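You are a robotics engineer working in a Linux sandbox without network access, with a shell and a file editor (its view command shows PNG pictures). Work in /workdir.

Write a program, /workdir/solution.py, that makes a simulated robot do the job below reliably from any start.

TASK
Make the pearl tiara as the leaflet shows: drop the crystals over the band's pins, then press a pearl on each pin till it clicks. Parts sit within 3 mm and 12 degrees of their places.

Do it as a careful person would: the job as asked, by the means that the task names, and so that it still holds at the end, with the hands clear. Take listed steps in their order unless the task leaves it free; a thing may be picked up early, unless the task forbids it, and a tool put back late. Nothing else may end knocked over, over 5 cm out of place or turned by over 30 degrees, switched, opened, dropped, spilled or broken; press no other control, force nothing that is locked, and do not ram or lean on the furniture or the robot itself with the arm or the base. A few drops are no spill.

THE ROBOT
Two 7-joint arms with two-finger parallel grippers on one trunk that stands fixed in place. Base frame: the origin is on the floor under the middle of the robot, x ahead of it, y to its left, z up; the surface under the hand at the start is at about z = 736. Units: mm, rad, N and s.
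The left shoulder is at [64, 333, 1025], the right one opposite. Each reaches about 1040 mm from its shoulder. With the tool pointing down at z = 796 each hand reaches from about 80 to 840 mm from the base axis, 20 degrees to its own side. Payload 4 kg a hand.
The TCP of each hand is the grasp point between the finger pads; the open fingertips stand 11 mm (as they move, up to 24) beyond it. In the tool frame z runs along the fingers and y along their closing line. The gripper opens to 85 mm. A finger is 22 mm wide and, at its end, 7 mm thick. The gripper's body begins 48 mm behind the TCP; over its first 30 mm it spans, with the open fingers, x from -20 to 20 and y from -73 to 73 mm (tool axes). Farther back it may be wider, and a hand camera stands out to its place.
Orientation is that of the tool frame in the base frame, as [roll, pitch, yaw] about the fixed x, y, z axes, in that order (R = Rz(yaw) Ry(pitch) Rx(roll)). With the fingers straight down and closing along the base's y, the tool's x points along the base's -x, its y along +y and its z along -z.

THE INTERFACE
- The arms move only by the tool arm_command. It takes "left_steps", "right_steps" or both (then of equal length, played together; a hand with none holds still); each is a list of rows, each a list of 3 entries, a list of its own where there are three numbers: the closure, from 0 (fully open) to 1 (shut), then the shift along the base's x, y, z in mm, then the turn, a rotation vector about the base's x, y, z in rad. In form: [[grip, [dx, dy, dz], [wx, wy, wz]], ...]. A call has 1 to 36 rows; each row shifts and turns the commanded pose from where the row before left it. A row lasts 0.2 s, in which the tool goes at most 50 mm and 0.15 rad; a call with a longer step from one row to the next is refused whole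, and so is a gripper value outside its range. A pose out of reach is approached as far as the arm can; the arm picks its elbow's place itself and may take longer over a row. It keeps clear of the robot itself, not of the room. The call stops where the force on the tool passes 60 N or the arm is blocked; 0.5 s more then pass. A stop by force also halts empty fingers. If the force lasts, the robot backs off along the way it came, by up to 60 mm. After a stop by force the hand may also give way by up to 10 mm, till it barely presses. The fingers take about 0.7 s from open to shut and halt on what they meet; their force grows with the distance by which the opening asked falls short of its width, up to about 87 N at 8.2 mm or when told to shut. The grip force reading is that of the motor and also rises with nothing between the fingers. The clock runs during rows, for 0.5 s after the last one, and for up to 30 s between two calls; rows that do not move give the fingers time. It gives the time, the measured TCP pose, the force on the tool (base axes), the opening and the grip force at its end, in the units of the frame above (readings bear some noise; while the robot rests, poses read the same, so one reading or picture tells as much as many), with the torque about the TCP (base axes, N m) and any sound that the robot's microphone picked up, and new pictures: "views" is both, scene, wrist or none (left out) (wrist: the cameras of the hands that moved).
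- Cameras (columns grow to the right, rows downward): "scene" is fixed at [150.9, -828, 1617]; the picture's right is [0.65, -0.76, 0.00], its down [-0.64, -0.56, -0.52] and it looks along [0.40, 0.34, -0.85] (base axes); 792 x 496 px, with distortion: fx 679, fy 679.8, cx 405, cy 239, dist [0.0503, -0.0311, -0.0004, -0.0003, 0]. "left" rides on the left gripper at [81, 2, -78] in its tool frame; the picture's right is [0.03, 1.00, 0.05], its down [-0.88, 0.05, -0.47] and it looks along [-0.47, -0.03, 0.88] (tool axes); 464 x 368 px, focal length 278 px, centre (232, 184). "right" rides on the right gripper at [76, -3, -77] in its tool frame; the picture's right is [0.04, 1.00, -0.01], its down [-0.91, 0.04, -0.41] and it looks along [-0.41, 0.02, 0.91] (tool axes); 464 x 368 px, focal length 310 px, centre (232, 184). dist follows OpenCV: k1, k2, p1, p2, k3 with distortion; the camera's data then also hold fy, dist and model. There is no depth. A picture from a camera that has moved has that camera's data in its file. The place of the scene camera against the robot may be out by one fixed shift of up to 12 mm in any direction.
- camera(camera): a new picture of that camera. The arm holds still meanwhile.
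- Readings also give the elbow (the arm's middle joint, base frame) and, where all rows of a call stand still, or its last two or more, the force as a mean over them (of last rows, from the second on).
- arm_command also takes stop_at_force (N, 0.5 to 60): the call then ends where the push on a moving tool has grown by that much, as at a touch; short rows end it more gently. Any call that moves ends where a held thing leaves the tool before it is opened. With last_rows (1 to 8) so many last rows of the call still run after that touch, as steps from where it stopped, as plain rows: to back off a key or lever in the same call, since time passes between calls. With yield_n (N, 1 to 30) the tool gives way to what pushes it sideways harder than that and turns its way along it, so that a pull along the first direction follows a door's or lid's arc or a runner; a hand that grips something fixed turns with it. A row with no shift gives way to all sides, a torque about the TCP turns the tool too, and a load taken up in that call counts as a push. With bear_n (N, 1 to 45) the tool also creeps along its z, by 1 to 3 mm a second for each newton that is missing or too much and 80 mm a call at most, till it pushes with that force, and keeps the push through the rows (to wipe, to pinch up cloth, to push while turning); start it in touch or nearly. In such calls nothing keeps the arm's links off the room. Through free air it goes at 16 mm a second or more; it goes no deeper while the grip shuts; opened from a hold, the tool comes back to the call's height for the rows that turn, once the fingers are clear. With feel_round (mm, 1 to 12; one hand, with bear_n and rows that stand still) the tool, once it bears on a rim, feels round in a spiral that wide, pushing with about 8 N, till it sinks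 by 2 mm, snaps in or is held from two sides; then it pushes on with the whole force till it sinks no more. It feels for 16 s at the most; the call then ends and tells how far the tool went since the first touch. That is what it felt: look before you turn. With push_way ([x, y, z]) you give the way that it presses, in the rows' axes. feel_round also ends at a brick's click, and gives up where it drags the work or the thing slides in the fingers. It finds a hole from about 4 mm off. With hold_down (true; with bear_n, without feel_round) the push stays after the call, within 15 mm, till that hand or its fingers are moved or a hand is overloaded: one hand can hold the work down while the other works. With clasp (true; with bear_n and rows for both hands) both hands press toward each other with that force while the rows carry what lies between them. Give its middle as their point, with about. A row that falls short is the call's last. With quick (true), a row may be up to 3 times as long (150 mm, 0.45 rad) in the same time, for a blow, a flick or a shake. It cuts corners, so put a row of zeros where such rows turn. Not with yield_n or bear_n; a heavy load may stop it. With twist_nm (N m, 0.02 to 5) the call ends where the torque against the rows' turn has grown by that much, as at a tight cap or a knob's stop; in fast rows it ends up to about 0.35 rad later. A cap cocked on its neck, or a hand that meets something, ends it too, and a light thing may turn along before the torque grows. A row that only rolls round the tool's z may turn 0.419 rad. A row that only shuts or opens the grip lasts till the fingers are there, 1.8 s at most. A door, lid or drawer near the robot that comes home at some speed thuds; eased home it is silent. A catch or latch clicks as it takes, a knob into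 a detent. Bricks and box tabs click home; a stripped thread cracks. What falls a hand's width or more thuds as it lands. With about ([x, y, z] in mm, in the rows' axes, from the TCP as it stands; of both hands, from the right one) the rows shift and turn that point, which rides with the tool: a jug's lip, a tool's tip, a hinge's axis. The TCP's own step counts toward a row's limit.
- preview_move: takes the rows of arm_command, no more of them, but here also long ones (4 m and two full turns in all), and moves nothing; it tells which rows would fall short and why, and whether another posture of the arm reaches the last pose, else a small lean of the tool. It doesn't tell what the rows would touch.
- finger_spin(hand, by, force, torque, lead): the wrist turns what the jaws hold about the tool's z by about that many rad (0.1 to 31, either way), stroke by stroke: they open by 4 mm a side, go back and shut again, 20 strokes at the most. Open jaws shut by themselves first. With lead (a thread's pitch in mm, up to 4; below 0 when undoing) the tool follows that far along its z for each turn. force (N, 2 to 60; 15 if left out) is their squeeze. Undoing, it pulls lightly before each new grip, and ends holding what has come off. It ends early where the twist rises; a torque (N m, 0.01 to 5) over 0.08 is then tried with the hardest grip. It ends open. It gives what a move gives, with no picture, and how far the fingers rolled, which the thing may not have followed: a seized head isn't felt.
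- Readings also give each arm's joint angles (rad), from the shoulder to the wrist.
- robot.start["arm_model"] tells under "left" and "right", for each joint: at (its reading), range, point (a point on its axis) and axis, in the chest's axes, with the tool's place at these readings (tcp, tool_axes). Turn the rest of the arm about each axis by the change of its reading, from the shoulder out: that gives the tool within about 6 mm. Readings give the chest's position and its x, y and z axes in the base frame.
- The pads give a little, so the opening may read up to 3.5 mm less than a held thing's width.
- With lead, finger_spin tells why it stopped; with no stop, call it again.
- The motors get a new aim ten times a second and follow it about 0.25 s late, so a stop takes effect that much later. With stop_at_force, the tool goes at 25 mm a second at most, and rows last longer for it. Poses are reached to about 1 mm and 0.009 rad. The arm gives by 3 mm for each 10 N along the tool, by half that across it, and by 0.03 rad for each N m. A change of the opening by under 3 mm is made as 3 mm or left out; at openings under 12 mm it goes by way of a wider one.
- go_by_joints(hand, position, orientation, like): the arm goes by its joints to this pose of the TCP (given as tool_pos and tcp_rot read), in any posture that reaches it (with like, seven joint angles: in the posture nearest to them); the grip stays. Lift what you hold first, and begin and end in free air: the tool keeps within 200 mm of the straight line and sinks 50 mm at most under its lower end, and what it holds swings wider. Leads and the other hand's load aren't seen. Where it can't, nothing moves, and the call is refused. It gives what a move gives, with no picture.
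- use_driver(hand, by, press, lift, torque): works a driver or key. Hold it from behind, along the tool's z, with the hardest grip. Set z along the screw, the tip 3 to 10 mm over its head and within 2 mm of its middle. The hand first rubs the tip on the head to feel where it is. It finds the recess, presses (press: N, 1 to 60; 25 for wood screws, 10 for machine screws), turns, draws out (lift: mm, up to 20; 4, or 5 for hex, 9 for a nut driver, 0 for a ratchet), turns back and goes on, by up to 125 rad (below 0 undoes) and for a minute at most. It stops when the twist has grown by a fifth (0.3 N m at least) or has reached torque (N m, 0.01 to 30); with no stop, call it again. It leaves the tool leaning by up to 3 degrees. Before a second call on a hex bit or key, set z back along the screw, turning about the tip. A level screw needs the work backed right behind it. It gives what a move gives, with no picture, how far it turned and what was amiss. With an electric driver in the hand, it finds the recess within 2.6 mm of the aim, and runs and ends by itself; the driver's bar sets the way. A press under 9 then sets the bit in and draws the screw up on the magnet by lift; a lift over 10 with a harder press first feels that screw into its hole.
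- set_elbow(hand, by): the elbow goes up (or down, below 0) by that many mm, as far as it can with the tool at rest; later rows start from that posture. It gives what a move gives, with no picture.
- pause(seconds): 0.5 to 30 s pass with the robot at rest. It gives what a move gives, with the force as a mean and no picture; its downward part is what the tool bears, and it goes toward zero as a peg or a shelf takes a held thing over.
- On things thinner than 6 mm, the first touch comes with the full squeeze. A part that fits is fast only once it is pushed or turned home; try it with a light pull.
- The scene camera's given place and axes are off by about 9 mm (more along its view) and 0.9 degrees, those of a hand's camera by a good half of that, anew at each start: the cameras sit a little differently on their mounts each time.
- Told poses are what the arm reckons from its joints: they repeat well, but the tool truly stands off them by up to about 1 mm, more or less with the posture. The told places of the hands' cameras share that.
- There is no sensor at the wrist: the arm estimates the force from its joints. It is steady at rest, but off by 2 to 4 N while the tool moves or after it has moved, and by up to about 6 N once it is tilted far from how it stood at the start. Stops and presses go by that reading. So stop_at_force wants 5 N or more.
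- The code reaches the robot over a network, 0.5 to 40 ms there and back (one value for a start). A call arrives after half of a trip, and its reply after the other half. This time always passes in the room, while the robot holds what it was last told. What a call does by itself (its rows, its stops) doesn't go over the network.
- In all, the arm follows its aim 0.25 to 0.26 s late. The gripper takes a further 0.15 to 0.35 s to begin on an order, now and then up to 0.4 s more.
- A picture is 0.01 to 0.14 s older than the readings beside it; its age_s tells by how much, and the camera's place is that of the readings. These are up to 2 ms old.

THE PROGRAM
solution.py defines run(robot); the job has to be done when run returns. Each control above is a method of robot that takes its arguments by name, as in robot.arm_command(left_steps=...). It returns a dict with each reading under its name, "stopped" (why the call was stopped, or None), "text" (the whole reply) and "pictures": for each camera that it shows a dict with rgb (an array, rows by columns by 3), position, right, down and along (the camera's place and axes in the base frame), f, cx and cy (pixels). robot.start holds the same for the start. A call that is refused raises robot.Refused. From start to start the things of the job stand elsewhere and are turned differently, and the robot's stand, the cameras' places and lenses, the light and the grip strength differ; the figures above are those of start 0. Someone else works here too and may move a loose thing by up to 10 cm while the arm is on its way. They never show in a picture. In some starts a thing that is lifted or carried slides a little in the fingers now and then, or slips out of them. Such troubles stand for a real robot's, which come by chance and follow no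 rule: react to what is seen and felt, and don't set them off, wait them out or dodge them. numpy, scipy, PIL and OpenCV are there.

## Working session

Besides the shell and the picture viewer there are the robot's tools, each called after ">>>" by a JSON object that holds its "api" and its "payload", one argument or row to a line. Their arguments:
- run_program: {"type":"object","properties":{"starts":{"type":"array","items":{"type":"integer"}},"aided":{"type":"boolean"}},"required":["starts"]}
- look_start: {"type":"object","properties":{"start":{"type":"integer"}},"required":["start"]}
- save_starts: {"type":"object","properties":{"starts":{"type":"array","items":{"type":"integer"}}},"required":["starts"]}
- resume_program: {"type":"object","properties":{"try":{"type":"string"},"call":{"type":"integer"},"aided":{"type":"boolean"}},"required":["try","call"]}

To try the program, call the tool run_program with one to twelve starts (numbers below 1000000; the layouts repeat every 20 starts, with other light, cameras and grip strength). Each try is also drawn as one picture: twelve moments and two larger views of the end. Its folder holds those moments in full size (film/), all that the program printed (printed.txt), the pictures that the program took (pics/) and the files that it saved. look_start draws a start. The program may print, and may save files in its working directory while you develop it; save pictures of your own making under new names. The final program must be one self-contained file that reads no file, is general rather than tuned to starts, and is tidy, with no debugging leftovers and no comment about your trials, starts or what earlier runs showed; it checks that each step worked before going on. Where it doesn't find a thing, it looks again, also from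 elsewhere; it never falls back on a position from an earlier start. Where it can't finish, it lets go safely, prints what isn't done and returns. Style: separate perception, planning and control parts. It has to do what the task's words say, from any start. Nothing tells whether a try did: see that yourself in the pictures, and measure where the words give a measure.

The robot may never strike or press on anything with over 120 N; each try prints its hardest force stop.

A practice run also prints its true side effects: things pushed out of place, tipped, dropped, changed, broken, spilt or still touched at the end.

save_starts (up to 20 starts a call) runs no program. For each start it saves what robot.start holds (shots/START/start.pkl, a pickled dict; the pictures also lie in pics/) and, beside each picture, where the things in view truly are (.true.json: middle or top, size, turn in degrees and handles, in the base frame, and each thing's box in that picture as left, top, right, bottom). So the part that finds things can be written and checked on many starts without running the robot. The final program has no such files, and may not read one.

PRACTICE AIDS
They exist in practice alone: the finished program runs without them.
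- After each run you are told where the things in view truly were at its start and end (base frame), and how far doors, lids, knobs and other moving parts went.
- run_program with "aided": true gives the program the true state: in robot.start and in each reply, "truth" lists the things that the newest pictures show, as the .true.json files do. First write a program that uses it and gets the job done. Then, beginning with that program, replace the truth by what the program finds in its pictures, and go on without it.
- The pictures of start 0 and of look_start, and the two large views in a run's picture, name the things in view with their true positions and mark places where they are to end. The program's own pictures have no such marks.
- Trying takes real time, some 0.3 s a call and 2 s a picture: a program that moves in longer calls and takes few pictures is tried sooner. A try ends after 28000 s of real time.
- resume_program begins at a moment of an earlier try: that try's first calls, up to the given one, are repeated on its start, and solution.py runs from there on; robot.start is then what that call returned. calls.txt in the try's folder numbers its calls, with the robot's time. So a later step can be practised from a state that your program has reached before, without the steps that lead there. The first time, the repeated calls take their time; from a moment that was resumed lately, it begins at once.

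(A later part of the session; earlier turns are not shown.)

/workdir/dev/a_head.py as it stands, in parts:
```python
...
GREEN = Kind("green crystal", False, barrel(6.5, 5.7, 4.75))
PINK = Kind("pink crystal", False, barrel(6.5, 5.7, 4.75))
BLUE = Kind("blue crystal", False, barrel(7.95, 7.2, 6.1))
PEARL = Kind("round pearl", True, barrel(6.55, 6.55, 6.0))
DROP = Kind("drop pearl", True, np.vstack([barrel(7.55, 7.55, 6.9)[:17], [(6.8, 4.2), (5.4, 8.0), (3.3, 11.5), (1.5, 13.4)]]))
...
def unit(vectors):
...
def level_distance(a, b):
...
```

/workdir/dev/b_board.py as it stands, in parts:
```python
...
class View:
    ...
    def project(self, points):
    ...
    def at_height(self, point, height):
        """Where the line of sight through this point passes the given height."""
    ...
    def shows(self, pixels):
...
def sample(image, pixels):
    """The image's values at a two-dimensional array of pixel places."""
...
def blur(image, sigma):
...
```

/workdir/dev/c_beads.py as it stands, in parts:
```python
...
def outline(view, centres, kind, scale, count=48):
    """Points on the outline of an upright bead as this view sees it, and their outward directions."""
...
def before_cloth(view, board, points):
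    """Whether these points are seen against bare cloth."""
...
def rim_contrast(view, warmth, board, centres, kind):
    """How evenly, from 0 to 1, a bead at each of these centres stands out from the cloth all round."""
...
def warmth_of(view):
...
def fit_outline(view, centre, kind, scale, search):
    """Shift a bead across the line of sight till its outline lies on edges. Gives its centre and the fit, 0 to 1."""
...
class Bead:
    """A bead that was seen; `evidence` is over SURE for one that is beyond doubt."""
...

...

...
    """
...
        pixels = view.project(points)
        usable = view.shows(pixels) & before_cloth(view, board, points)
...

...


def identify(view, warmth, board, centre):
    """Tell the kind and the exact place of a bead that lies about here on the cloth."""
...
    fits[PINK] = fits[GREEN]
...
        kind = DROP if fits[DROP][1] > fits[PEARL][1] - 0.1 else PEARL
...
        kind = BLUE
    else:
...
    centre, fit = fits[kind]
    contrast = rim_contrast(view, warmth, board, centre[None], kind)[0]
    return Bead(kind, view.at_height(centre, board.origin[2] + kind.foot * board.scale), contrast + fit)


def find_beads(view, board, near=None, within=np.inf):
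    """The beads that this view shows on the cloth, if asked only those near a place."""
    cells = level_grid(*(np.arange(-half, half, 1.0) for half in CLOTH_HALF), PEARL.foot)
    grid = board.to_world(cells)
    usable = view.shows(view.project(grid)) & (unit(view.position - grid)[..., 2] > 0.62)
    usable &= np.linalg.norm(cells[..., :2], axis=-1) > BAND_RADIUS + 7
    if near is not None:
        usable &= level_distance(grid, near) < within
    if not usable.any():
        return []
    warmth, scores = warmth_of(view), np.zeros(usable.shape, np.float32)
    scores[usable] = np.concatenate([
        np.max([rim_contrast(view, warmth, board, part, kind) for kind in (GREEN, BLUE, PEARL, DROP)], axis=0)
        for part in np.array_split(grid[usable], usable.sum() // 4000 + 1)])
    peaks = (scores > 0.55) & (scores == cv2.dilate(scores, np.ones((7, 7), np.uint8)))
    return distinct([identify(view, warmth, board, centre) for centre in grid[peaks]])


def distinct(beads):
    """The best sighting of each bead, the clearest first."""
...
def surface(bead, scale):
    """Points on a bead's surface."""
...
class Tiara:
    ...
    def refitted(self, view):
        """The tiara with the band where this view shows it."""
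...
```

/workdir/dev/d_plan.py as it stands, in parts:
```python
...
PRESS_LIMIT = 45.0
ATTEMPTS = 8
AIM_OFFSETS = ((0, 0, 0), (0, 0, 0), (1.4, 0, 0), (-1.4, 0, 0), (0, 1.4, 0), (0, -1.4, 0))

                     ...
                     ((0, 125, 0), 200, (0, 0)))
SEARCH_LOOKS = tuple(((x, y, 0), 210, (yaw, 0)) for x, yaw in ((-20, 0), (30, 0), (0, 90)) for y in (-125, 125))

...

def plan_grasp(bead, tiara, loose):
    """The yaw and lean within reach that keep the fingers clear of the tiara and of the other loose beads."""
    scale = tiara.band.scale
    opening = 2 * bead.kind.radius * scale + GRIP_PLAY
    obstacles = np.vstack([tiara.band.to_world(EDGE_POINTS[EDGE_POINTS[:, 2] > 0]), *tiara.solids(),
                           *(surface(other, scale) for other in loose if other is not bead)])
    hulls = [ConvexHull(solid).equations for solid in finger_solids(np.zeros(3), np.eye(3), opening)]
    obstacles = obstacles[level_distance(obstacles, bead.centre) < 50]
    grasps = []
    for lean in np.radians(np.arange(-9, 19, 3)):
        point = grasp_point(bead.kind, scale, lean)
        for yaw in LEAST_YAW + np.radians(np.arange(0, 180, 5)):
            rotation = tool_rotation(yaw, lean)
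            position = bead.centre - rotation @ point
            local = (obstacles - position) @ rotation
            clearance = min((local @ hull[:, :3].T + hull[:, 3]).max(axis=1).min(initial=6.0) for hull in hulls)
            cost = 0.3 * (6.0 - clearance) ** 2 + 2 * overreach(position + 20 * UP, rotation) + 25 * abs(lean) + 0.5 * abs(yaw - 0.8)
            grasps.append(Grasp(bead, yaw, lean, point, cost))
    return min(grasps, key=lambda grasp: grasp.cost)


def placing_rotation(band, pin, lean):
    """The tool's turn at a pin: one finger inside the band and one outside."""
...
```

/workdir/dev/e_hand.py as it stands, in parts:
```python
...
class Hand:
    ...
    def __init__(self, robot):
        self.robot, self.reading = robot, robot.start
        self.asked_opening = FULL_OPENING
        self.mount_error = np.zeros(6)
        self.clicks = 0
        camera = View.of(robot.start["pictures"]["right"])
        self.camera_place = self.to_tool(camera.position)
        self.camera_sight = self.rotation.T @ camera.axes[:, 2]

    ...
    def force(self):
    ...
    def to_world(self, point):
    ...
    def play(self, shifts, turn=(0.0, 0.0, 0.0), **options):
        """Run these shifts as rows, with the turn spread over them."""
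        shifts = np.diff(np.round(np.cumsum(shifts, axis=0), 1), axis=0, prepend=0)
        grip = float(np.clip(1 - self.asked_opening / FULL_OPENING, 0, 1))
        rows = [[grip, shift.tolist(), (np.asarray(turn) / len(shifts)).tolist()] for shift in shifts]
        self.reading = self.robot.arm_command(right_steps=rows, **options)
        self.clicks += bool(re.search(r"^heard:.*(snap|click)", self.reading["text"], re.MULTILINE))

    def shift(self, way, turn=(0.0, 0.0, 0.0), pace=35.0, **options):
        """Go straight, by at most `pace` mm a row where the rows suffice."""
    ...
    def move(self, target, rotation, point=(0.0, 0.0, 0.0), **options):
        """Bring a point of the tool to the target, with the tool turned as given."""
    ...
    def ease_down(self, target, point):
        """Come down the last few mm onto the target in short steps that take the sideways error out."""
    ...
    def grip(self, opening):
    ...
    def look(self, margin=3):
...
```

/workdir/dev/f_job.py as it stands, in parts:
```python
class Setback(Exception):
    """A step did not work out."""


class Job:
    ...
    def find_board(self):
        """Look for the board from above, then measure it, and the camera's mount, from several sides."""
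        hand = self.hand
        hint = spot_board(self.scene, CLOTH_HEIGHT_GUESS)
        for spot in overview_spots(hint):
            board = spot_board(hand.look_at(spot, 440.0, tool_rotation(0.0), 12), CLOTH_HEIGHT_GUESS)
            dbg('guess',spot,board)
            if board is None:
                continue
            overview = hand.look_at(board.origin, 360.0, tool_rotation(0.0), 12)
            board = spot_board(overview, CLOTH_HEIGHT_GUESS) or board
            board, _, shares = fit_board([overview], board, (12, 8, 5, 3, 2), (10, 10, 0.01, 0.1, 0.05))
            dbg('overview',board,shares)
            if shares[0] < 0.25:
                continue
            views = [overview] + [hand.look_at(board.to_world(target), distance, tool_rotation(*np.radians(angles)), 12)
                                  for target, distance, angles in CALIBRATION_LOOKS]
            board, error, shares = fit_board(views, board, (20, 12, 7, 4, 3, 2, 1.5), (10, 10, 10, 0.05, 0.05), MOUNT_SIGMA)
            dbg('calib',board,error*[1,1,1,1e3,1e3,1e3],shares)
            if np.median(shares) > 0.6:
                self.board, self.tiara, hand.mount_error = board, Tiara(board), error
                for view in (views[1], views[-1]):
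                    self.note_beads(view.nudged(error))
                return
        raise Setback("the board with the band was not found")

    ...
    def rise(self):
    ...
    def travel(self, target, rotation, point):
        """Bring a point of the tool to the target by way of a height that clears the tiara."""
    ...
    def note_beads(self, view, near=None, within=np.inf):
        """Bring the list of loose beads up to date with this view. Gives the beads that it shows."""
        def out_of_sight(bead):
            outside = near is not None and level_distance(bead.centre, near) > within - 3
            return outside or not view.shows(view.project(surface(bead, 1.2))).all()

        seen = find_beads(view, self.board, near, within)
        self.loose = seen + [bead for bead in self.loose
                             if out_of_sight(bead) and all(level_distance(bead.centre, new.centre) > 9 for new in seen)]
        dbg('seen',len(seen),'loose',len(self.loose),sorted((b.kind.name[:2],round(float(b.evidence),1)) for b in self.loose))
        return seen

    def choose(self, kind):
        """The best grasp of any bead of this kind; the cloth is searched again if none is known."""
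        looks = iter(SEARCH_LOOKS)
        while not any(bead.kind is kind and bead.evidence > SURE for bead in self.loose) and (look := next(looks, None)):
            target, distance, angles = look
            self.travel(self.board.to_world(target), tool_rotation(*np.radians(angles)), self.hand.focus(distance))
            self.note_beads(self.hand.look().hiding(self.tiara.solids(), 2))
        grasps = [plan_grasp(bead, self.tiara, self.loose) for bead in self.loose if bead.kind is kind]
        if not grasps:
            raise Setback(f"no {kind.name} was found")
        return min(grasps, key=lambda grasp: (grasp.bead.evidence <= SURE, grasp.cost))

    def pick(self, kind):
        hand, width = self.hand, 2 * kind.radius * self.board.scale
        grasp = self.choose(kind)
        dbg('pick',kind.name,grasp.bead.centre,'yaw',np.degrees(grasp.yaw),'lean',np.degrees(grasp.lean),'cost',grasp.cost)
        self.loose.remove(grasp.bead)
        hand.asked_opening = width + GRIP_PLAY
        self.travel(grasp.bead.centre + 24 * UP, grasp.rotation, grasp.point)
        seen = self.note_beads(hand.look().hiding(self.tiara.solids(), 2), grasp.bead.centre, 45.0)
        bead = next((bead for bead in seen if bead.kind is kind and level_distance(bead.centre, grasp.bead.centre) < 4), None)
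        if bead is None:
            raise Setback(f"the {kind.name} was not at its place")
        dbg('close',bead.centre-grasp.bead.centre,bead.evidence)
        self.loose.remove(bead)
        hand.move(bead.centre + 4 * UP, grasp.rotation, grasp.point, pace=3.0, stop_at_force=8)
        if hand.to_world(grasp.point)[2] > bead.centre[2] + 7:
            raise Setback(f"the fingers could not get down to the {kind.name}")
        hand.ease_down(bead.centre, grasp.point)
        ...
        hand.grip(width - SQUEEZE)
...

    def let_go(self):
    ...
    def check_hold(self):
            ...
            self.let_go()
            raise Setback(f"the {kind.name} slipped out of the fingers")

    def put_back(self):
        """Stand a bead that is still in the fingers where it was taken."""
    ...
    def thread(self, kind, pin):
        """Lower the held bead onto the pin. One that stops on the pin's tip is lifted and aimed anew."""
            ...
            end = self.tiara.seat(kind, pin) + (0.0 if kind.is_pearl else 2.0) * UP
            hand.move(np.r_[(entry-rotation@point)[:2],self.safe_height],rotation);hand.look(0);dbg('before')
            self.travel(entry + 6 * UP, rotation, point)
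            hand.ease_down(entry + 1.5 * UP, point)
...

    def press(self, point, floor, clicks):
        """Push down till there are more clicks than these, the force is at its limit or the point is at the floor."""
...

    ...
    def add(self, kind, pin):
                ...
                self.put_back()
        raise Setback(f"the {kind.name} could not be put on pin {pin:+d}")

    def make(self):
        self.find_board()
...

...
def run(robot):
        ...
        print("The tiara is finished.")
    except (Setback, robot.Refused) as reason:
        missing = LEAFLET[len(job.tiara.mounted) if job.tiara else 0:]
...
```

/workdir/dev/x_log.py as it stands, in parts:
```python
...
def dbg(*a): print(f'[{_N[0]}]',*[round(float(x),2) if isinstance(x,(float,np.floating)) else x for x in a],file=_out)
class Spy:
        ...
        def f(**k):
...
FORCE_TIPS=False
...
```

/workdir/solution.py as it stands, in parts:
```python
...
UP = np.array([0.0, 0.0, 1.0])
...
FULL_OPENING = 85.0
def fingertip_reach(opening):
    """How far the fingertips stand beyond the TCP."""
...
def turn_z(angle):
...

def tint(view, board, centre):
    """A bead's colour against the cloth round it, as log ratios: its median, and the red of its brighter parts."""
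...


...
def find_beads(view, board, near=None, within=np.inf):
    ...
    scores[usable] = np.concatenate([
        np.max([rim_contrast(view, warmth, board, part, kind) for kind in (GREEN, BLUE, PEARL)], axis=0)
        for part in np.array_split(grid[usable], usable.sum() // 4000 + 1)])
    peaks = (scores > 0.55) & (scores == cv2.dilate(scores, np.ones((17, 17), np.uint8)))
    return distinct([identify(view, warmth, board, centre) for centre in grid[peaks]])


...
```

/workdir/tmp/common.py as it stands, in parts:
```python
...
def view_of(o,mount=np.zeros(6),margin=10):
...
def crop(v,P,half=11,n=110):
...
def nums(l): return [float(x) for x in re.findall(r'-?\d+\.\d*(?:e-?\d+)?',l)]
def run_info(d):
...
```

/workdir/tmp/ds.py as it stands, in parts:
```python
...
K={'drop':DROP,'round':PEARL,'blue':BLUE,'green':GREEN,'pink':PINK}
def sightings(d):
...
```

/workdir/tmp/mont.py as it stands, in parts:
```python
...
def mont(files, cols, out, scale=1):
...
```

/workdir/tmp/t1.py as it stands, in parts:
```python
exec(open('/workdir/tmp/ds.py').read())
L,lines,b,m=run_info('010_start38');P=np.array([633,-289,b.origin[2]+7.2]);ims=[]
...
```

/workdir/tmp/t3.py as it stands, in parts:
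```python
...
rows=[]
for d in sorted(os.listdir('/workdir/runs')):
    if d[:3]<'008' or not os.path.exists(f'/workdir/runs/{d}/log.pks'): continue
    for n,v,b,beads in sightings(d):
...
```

View /workdir/tmp/a.png

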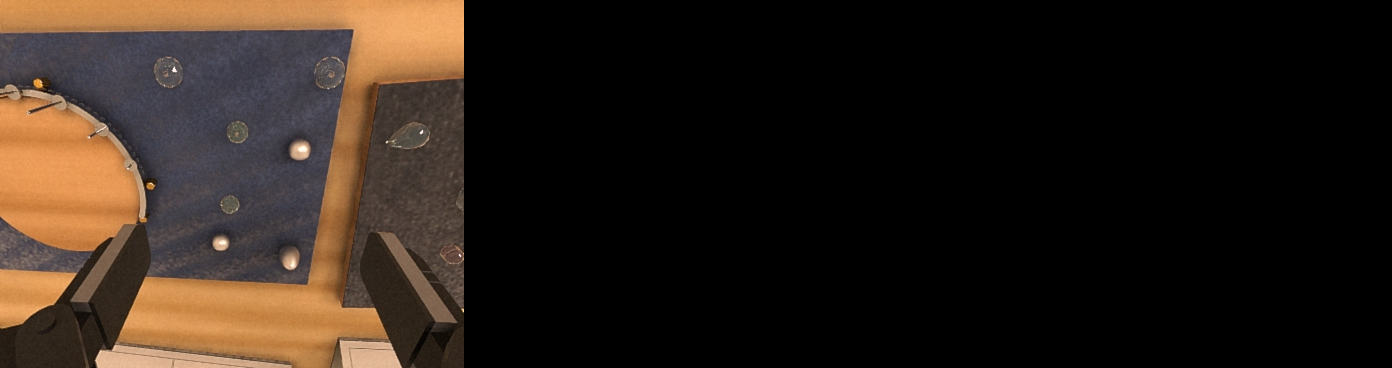

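```bash
cd /workdir && python3 - <<'E'
s=open('dev/c_beads.py').read()
a=s.index('def tint(');b=s.index('def find_beads(')
s=s[:a]+'''def appearance(view, board, centre, shape):
    """A bead's colour against the cloth round it (log ratios), and its lustre.

    The lustre is high for a pearl, which is bright within and dark at its rim, and low for a crystal.
    """
    def colours(radii):
        points = centre + outward[:, None] * radii[:, None]
        pixels = view.project(points)
        usable = view.shows(pixels) & before_cloth(view, board, points)
        return np.log(np.maximum(sample(view.rgb, pixels), 1))[usable | ~usable.any()]

    edge, outward = outline(view, centre, shape, board.scale)
    cloth = np.median(colours(np.arange(10, 15.1)), axis=0)
    core = np.percentile(colours(np.arange(1, 4.1, 0.5))[:, 0], 33)
    rim = sample(view.rgb[..., 0], view.project(edge[:, None] - outward[:, None] * [[0.1], [0.6], [1.1]])).max(axis=1)
    lustre = (core - cloth[0]) + 2 * (core - np.log(max(np.percentile(rim, 35), 1)))
    return np.median(colours(np.arange(2, 5.1, 0.5)), axis=0) - cloth, lustre


def identify(view, warmth, board, centre):
    """Tell the kind and the exact place of a bead that lies about here on the cloth."""
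    fits = {kind: fit_outline(view, centre, kind, board.scale, 2.5) for kind in (GREEN, BLUE, PEARL, DROP)}
    fits[PINK] = fits[GREEN]
    shape = max(fits, key=lambda kind: fits[kind][1])
    (red, green, blue), lustre = appearance(view, board, fits[shape][0], shape)
    if lustre > 0.6:
        kind = DROP if fits[DROP][1] > fits[PEARL][1] - 0.1 else PEARL
    elif (0.21 - green + blue) + 0.8 * (fits[BLUE][1] - fits[GREEN][1]) > 0 and red - green < 0.09:
        kind = BLUE
    else:
        kind = PINK if red - green > 0.09 else GREEN
    centre, fit = fits[kind]
    contrast = rim_contrast(view, warmth, board, centre[None], kind)[0]
    return Bead(kind, view.at_height(centre, board.origin[2] + kind.foot * board.scale), contrast + fit)


'''+s[b:]
s=s.replace("for kind in (GREEN, BLUE, PEARL)], axis=0)","for kind in (GREEN, BLUE, PEARL, DROP)], axis=0)")
s=s.replace("np.ones((17, 17), np.uint8)","np.ones((7, 7), np.uint8)")
open('dev/c_beads.py','w').write(s)
E
cat > tmp/t2.py <<'E'
exec(open('/workdir/tmp/ds.py').read())
import collections
from multiprocessing import Pool
cv2.setNumThreads(1)
def one(d):
    rows=[];ims=[];fp=[]
    def add(v,P,t):
        im=crop(v,P,16,120);cv2.putText(im,d[9:]+t,(2,12),0,.42,(0,255,255));ims.append(im)
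    for n,v,b,beads in sightings(d):
        w=warmth_of(v);far=n>20
        near=min((P for k,P in beads),key=lambda P:np.linalg.norm(v.project(P)-[232,220]),default=None) if far else None
        S=find_beads(v,b,near,50 if far else np.inf)
        for k,P in beads:
            if far and level_distance(P,near)>45: continue
            full=v.shows(v.project(surface(Bead(K[k],P,0),1.2))).all() and unit(v.position-P)[2]>.64
            B=next((B for B in S if level_distance(B.centre,P)<6),None)
            if B is None:
                if full: add(v,P,k[:2]+' miss')
                continue
            if B.kind is not K[k]: add(v,P,k[:2]+'>'+B.kind.name[:2]+'%.2f'%B.evidence+'' if full else ' part%.2f'%B.evidence);continue
            if not full: continue
            fits={kk:fit_outline(v,P,K[kk],b.scale,2.5) for kk in('green','blue','round','drop')};sh=max(fits,key=lambda q:fits[q][1])
            (r,g,bl),lu=appearance(v,b,fits[sh][0],K[sh]);f=[x[1] for x in fits.values()]
            rows.append((d,n,k,B.evidence,lu,r-g,g-bl,f[1]-f[0],f[3]-f[2],level_distance(B.centre,P)))
        for B in S:
            if all(level_distance(B.centre,P)>6 for k,P in beads): add(v,B.centre,' fp'+B.kind.name[:2]+'%.2f'%B.evidence)
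    return rows,ims
D=[d for d in sorted(os.listdir('/workdir/runs')) if d[:3]>=sys.argv[1] and os.path.exists(f'/workdir/runs/{d}/log.pks')]
res=Pool(2).map(one,D);rows=sum((r for r,i in res),[]);ims=sum((i for r,i in res),[])
for k in K:
    A=np.array([r[3:] for r in rows if r[2]==k]);print(k,len(A),A.min(0),A.max(0))
print(len(ims))
if ims: mont(ims[:48],12,'/workdir/tmp/a.png')
E
time OMP_NUM_THREADS=1 python3 tmp/t2.py 008
```

```text
drop 50 [ 1.34  1.77  0.16  0.34 -0.08  0.06  0.01] [1.95 3.28 0.35 0.68 0.33 0.46 1.77]
round 290 [ 1.01  1.45  0.08  0.25 -0.6  -0.62  0.  ] [ 1.98  2.93  0.23  0.53 -0.18 -0.13  1.42]
blue 86 [ 1.   -1.01 -0.05  0.08  0.06 -0.06  0.  ] [ 1.92 -0.15  0.05  0.21  0.49  0.24  0.58]
green 163 [ 1.14 -0.74 -0.07  0.21 -0.61 -0.54  0.  ] [ 1.94  0.1   0.04  0.4  -0.11 -0.11  0.86]
pink 91 [ 1.02 -0.75  0.13  0.07 -0.61 -0.53  0.  ] [ 1.92  0.15  0.28  0.27 -0.16 -0.09  0.77]
11
real	1m0.117s
user	1m36.635s
sys	0m12.304s
```

View /workdir/tmp/a.png

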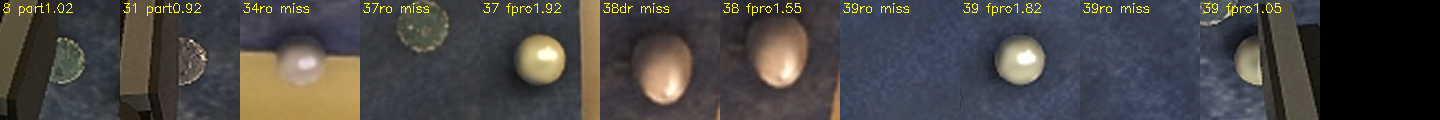

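```bash
cd /workdir && cat > tmp/t3.py <<'E'
exec(open('/workdir/tmp/ds.py').read())
rows=[];ims=[]
for d in sorted(os.listdir('/workdir/runs')):
    if d[:3]!='010': continue
    L,lines,b,m=run_info(d)
    for n,w,l in lines:
        if w=='pick': k=l.split()[2]
        if w=='before': nb=n
        if w=='check':
            seat=np.array(nums(l)[4:7]);r=[]
            V=[view_of(L[j][3],m,0) for j in(nb,n)]
            for v in V: r.append(fit_outline(v,seat,K[k],b.scale,1.0)[1])
            e,o=outline(V[1],seat,K[k],b.scale);pts=seat+(e-seat)[:,None]*np.linspace(.4,.95,6)[:,None]
            A,B=[sample(blur(np.log(v.rgb+12),1.5),v.project(pts)) for v in V]
            rows.append((k,*r,np.median(np.linalg.norm(A-B,axis=-1))));ims.append((r[1]-r[0],[crop(v,seat,14,120) for v in V]))
for k in K:
    A=np.array([r[1:] for r in rows if r[0]==k]);print(k,len(A),A.min(0),np.median(A,0),A.max(0),(A[:,1]-A[:,0]).min().round(2))
ims.sort(key=lambda x:x[0]);mont([x[1][j] for j in(0,1) for x in ims[:11]],11,'/workdir/tmp/a.png')
E
python3 tmp/t3.py
```

```text
drop 9 [0.1  0.45 0.36] [0.12 0.53 0.47] [0.15 0.59 0.61] 0.35
round 54 [0.07 0.5  0.35] [0.14 0.63 0.55] [0.28 0.86 0.93] 0.38
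blue 20 [0.09 0.42 0.22] [0.14 0.49 0.35] [0.24 0.56 0.45] 0.24
green 40 [0.15 0.44 0.19] [0.22 0.6  0.39] [0.28 0.74 0.65] 0.25
pink 20 [0.11 0.38 0.15] [0.14 0.47 0.27] [0.22 0.63 0.47] 0.22
```

View /workdir/tmp/a.png

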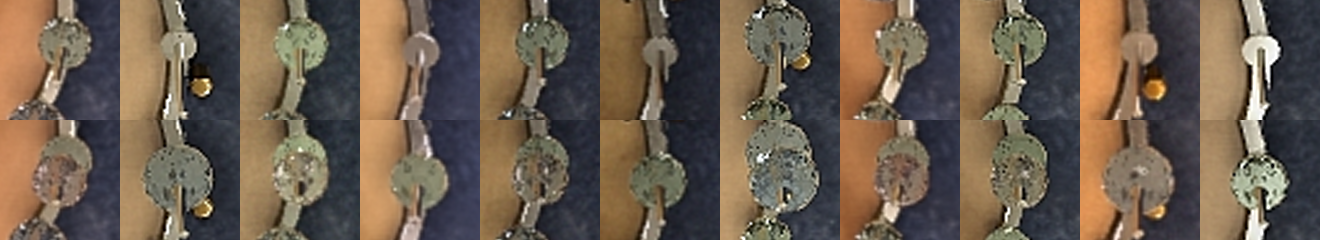

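```bash
cd /workdir && python3 - <<'E'
s=open('dev/c_beads.py').read()
s=s.replace("board.scale), contrast + fit)","board.scale), evidence)")
s=s.replace("""    contrast = rim_contrast(view, warmth, board, centre[None], kind)[0]
""","""    # Either end of the drop passes for a round pearl, so the whole drop counts for more.
    evidence = fit + rim_contrast(view, warmth, board, centre[None], kind)[0] + (0.3 * fit if kind is DROP else 0.0)
""")
s=s.replace("(scores > 0.55)","(scores > 0.48)")
s=s.replace("""    return distinct([identify(view, warmth, board, centre) for centre in grid[peaks]])""","""    candidates = list(grid[peaks]) + ([] if near is None else [near])
    return distinct([identify(view, warmth, board, centre) for centre in candidates])""")
open('dev/c_beads.py','w').write(s)

s=open('dev/d_plan.py').read()
s=s.replace("for x, yaw in ((-20, 0), (30, 0), (0, 90)) for y in (-125, 125))","for x, yaw in ((45, 0), (-35, 0), (15, 90), (-25, 135)) for y in (-145, 0, 145))")
s=s.replace("def plan_grasp(bead, tiara, loose):","def plan_grasp(bead, tiara, loose, favoured_yaw):").replace("abs(yaw - 0.8)","abs(yaw - favoured_yaw)")
s=s.replace("ATTEMPTS = 8\n","ATTEMPT_YAWS = np.radians((45, 0, 90, 135, 20, 70))\n")
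open('dev/d_plan.py','w').write(s)

s=open('dev/f_job.py').read()
s=s.replace('''    """A step did not work out."""
''','''    """A step did not work out and may be tried again."""


class DeadEnd(Exception):
    """The job cannot be finished."""
''')
s=s.replace('raise Setback("the board with','raise DeadEnd("the board with').replace('raise Setback(f"no {kind.name}','raise DeadEnd(f"no {kind.name}').replace('raise Setback(f"the {kind.name} could not be put','raise DeadEnd(f"the {kind.name} could not be put')
s=s.replace('''        self.loose = seen + [bead for bead in self.loose
                             if out_of_sight(bead) and all(level_distance(bead.centre, new.centre) > 9 for new in seen)]
''','''        self.loose = distinct(seen + list(filter(out_of_sight, self.loose)))
''')
s=s.replace("def choose(self, kind):","def choose(self, kind, favoured_yaw):").replace("self.tiara, self.loose) for bead","self.tiara, self.loose, favoured_yaw) for bead")
s=s.replace("            target, distance, angles = look\n","            target, distance, angles = look\n            self.rise()\n            self.hand.asked_opening = FULL_OPENING\n")
s=s.replace("def pick(self, kind):","def pick(self, kind, favoured_yaw):").replace("self.choose(kind)","self.choose(kind, favoured_yaw)")
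s=s.replace("""        self.loose.remove(grasp.bead)
        hand.asked""","""        self.forget(grasp.bead)
        self.rise()
        hand.asked""").replace("self.loose.remove(bead)","self.forget(bead)")
s=s.replace("    def choose(","""    def forget(self, bead):
        self.loose = [other for other in self.loose if level_distance(other.centre, bead.centre) > 9]

    def choose(""")
s=s.replace("            hand.move(np.r_[(entry-rotation@point)[:2],self.safe_height],rotation);hand.look(0);dbg('before')\n","")
a=s.index("    def press(self");b=s.index("    def make(self")
s=s[:a]+'''    def press(self, point, floor):
        """Push down till there is a click, the force is at its limit or this point of the tool is at the floor."""
        hand = self.hand
        for _ in range(20):
            if hand.heard_click or hand.force[2] > PRESS_LIMIT or hand.to_world(point)[2] < floor:
                break
            hand.shift(-2.0 * UP, pace=1.0)
        dbg('pressed',0.,0.,floor+2.-hand.to_world(point)[2],hand.force,hand.heard_click)
        hand.shift(0.4 * max(hand.force[2] - 4, 0) * UP, pace=3.0)

    def press_home(self, kind, pin):
        """Push with the shut fingertips on a pearl that sits on its pin but has not clicked."""
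        hand, tips = self.hand, fingertip_reach(0.0) * UP
        for _ in range(3):
            if hand.heard_click:
                return
            self.rise()
            hand.grip(0.0)
            self.tiara = self.tiara.refitted(hand.look())
            top = self.tiara.seat(kind, pin) + (kind.height - kind.foot) * self.board.scale * UP
            self.travel(top + 10 * UP, placing_rotation(self.tiara.band, pin, 0.0), tips)
            hand.ease_down(top + 3 * UP, tips)
            self.press(tips, top[2] - 3.0)
        if not hand.heard_click:
            raise DeadEnd(f"the {kind.name} on pin {pin:+d} does not click")

    def is_seated(self, kind, pin):
        """Whether a bead of this kind shows at its seat; in doubt it is looked at from more sides."""
        seat, fits = self.tiara.seat(kind, pin), []
        for turn, enough in ((0.0, 0.35), (0.5, 0.31), (1.0, 0.28)):
            rotation = turn_z(turn) @ placing_rotation(self.tiara.band, pin, 0.0)
            self.travel(np.r_[seat[:2], self.safe_height], rotation, np.zeros(3))
            fits.append(fit_outline(self.hand.look(0), seat, kind, self.board.scale, 1.25)[1])
            dbg('check',fits[-1],seat)
            if np.mean(fits) > enough:
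                return True
        return False

    def add(self, kind, pin):
        """One step of the leaflet, tried again till the bead is seen on its pin."""
        self.hand.heard_click = False
        for favoured_yaw in ATTEMPT_YAWS:
            try:
                self.pick(kind, favoured_yaw)
                self.thread(kind, pin)
                if kind.is_pearl and not FORCE_TIPS:
                    self.press(self.grasp.point, self.tiara.seat(kind, pin)[2] - 2.0)
                self.let_go()
            except Setback as setback:
                print(f"Pin {pin:+d}: {setback}.")
                dbg('SETBACK',setback)
                self.put_back()
                if not isinstance(setback, Slip):
                    continue
            if self.is_seated(kind, pin):
                if kind.is_pearl:
                    self.press_home(kind, pin)
                self.tiara = replace(self.tiara, mounted=self.tiara.mounted + ((kind, pin),))
                return
        raise DeadEnd(f"the {kind.name} could not be put on pin {pin:+d}")

'''+s[b:]
s=s.replace('''class DeadEnd(''','''class Slip(Setback):
    """The bead left the fingers."""


class DeadEnd(''').replace('raise Setback(f"the {kind.name} slipped','raise Slip(f"the {kind.name} slipped').replace("except (Setback, robot.Refused)","except (DeadEnd, robot.Refused)")
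open('dev/f_job.py','w').write(s)
s=open('dev/e_hand.py').read()
s=s.replace("self.clicks = 0","self.heard_click = False").replace("self.clicks += bool","self.heard_click |= bool")
open('dev/e_hand.py','w').write(s)
s=open('tmp/summ.py').read().replace(">1.1\n",">1.6\n        if w=='check': show=num[0]<.38\n")
open('tmp/summ.py','w').write(s)
E
cat dev/[a-f]_*.py dev/x_log.py > solution.py; (cd /tmp && python3 /workdir/solution.py); time OMP_NUM_THREADS=1 python3 tmp/t2.py 008
```

```text
drop 51 [ 1.48  1.77  0.14  0.3  -0.08  0.06  0.01] [2.24 3.28 0.35 0.68 0.33 0.46 1.77]
round 290 [ 1.01  1.45  0.08  0.25 -0.6  -0.62  0.  ] [ 1.98  2.93  0.23  0.53 -0.18 -0.13  1.42]
blue 86 [ 1.   -1.01 -0.05  0.08  0.06 -0.06  0.  ] [ 1.92 -0.15  0.05  0.21  0.49  0.24  0.58]
green 163 [ 1.14 -0.74 -0.07  0.21 -0.61 -0.54  0.  ] [ 1.94  0.1   0.04  0.4  -0.11 -0.11  0.86]
pink 91 [ 1.02 -0.75  0.13  0.07 -0.61 -0.53  0.  ] [ 1.92  0.15  0.28  0.27 -0.16 -0.09  0.77]
11
real	1m10.379s
user	1m56.689s
sys	0m11.977s
```

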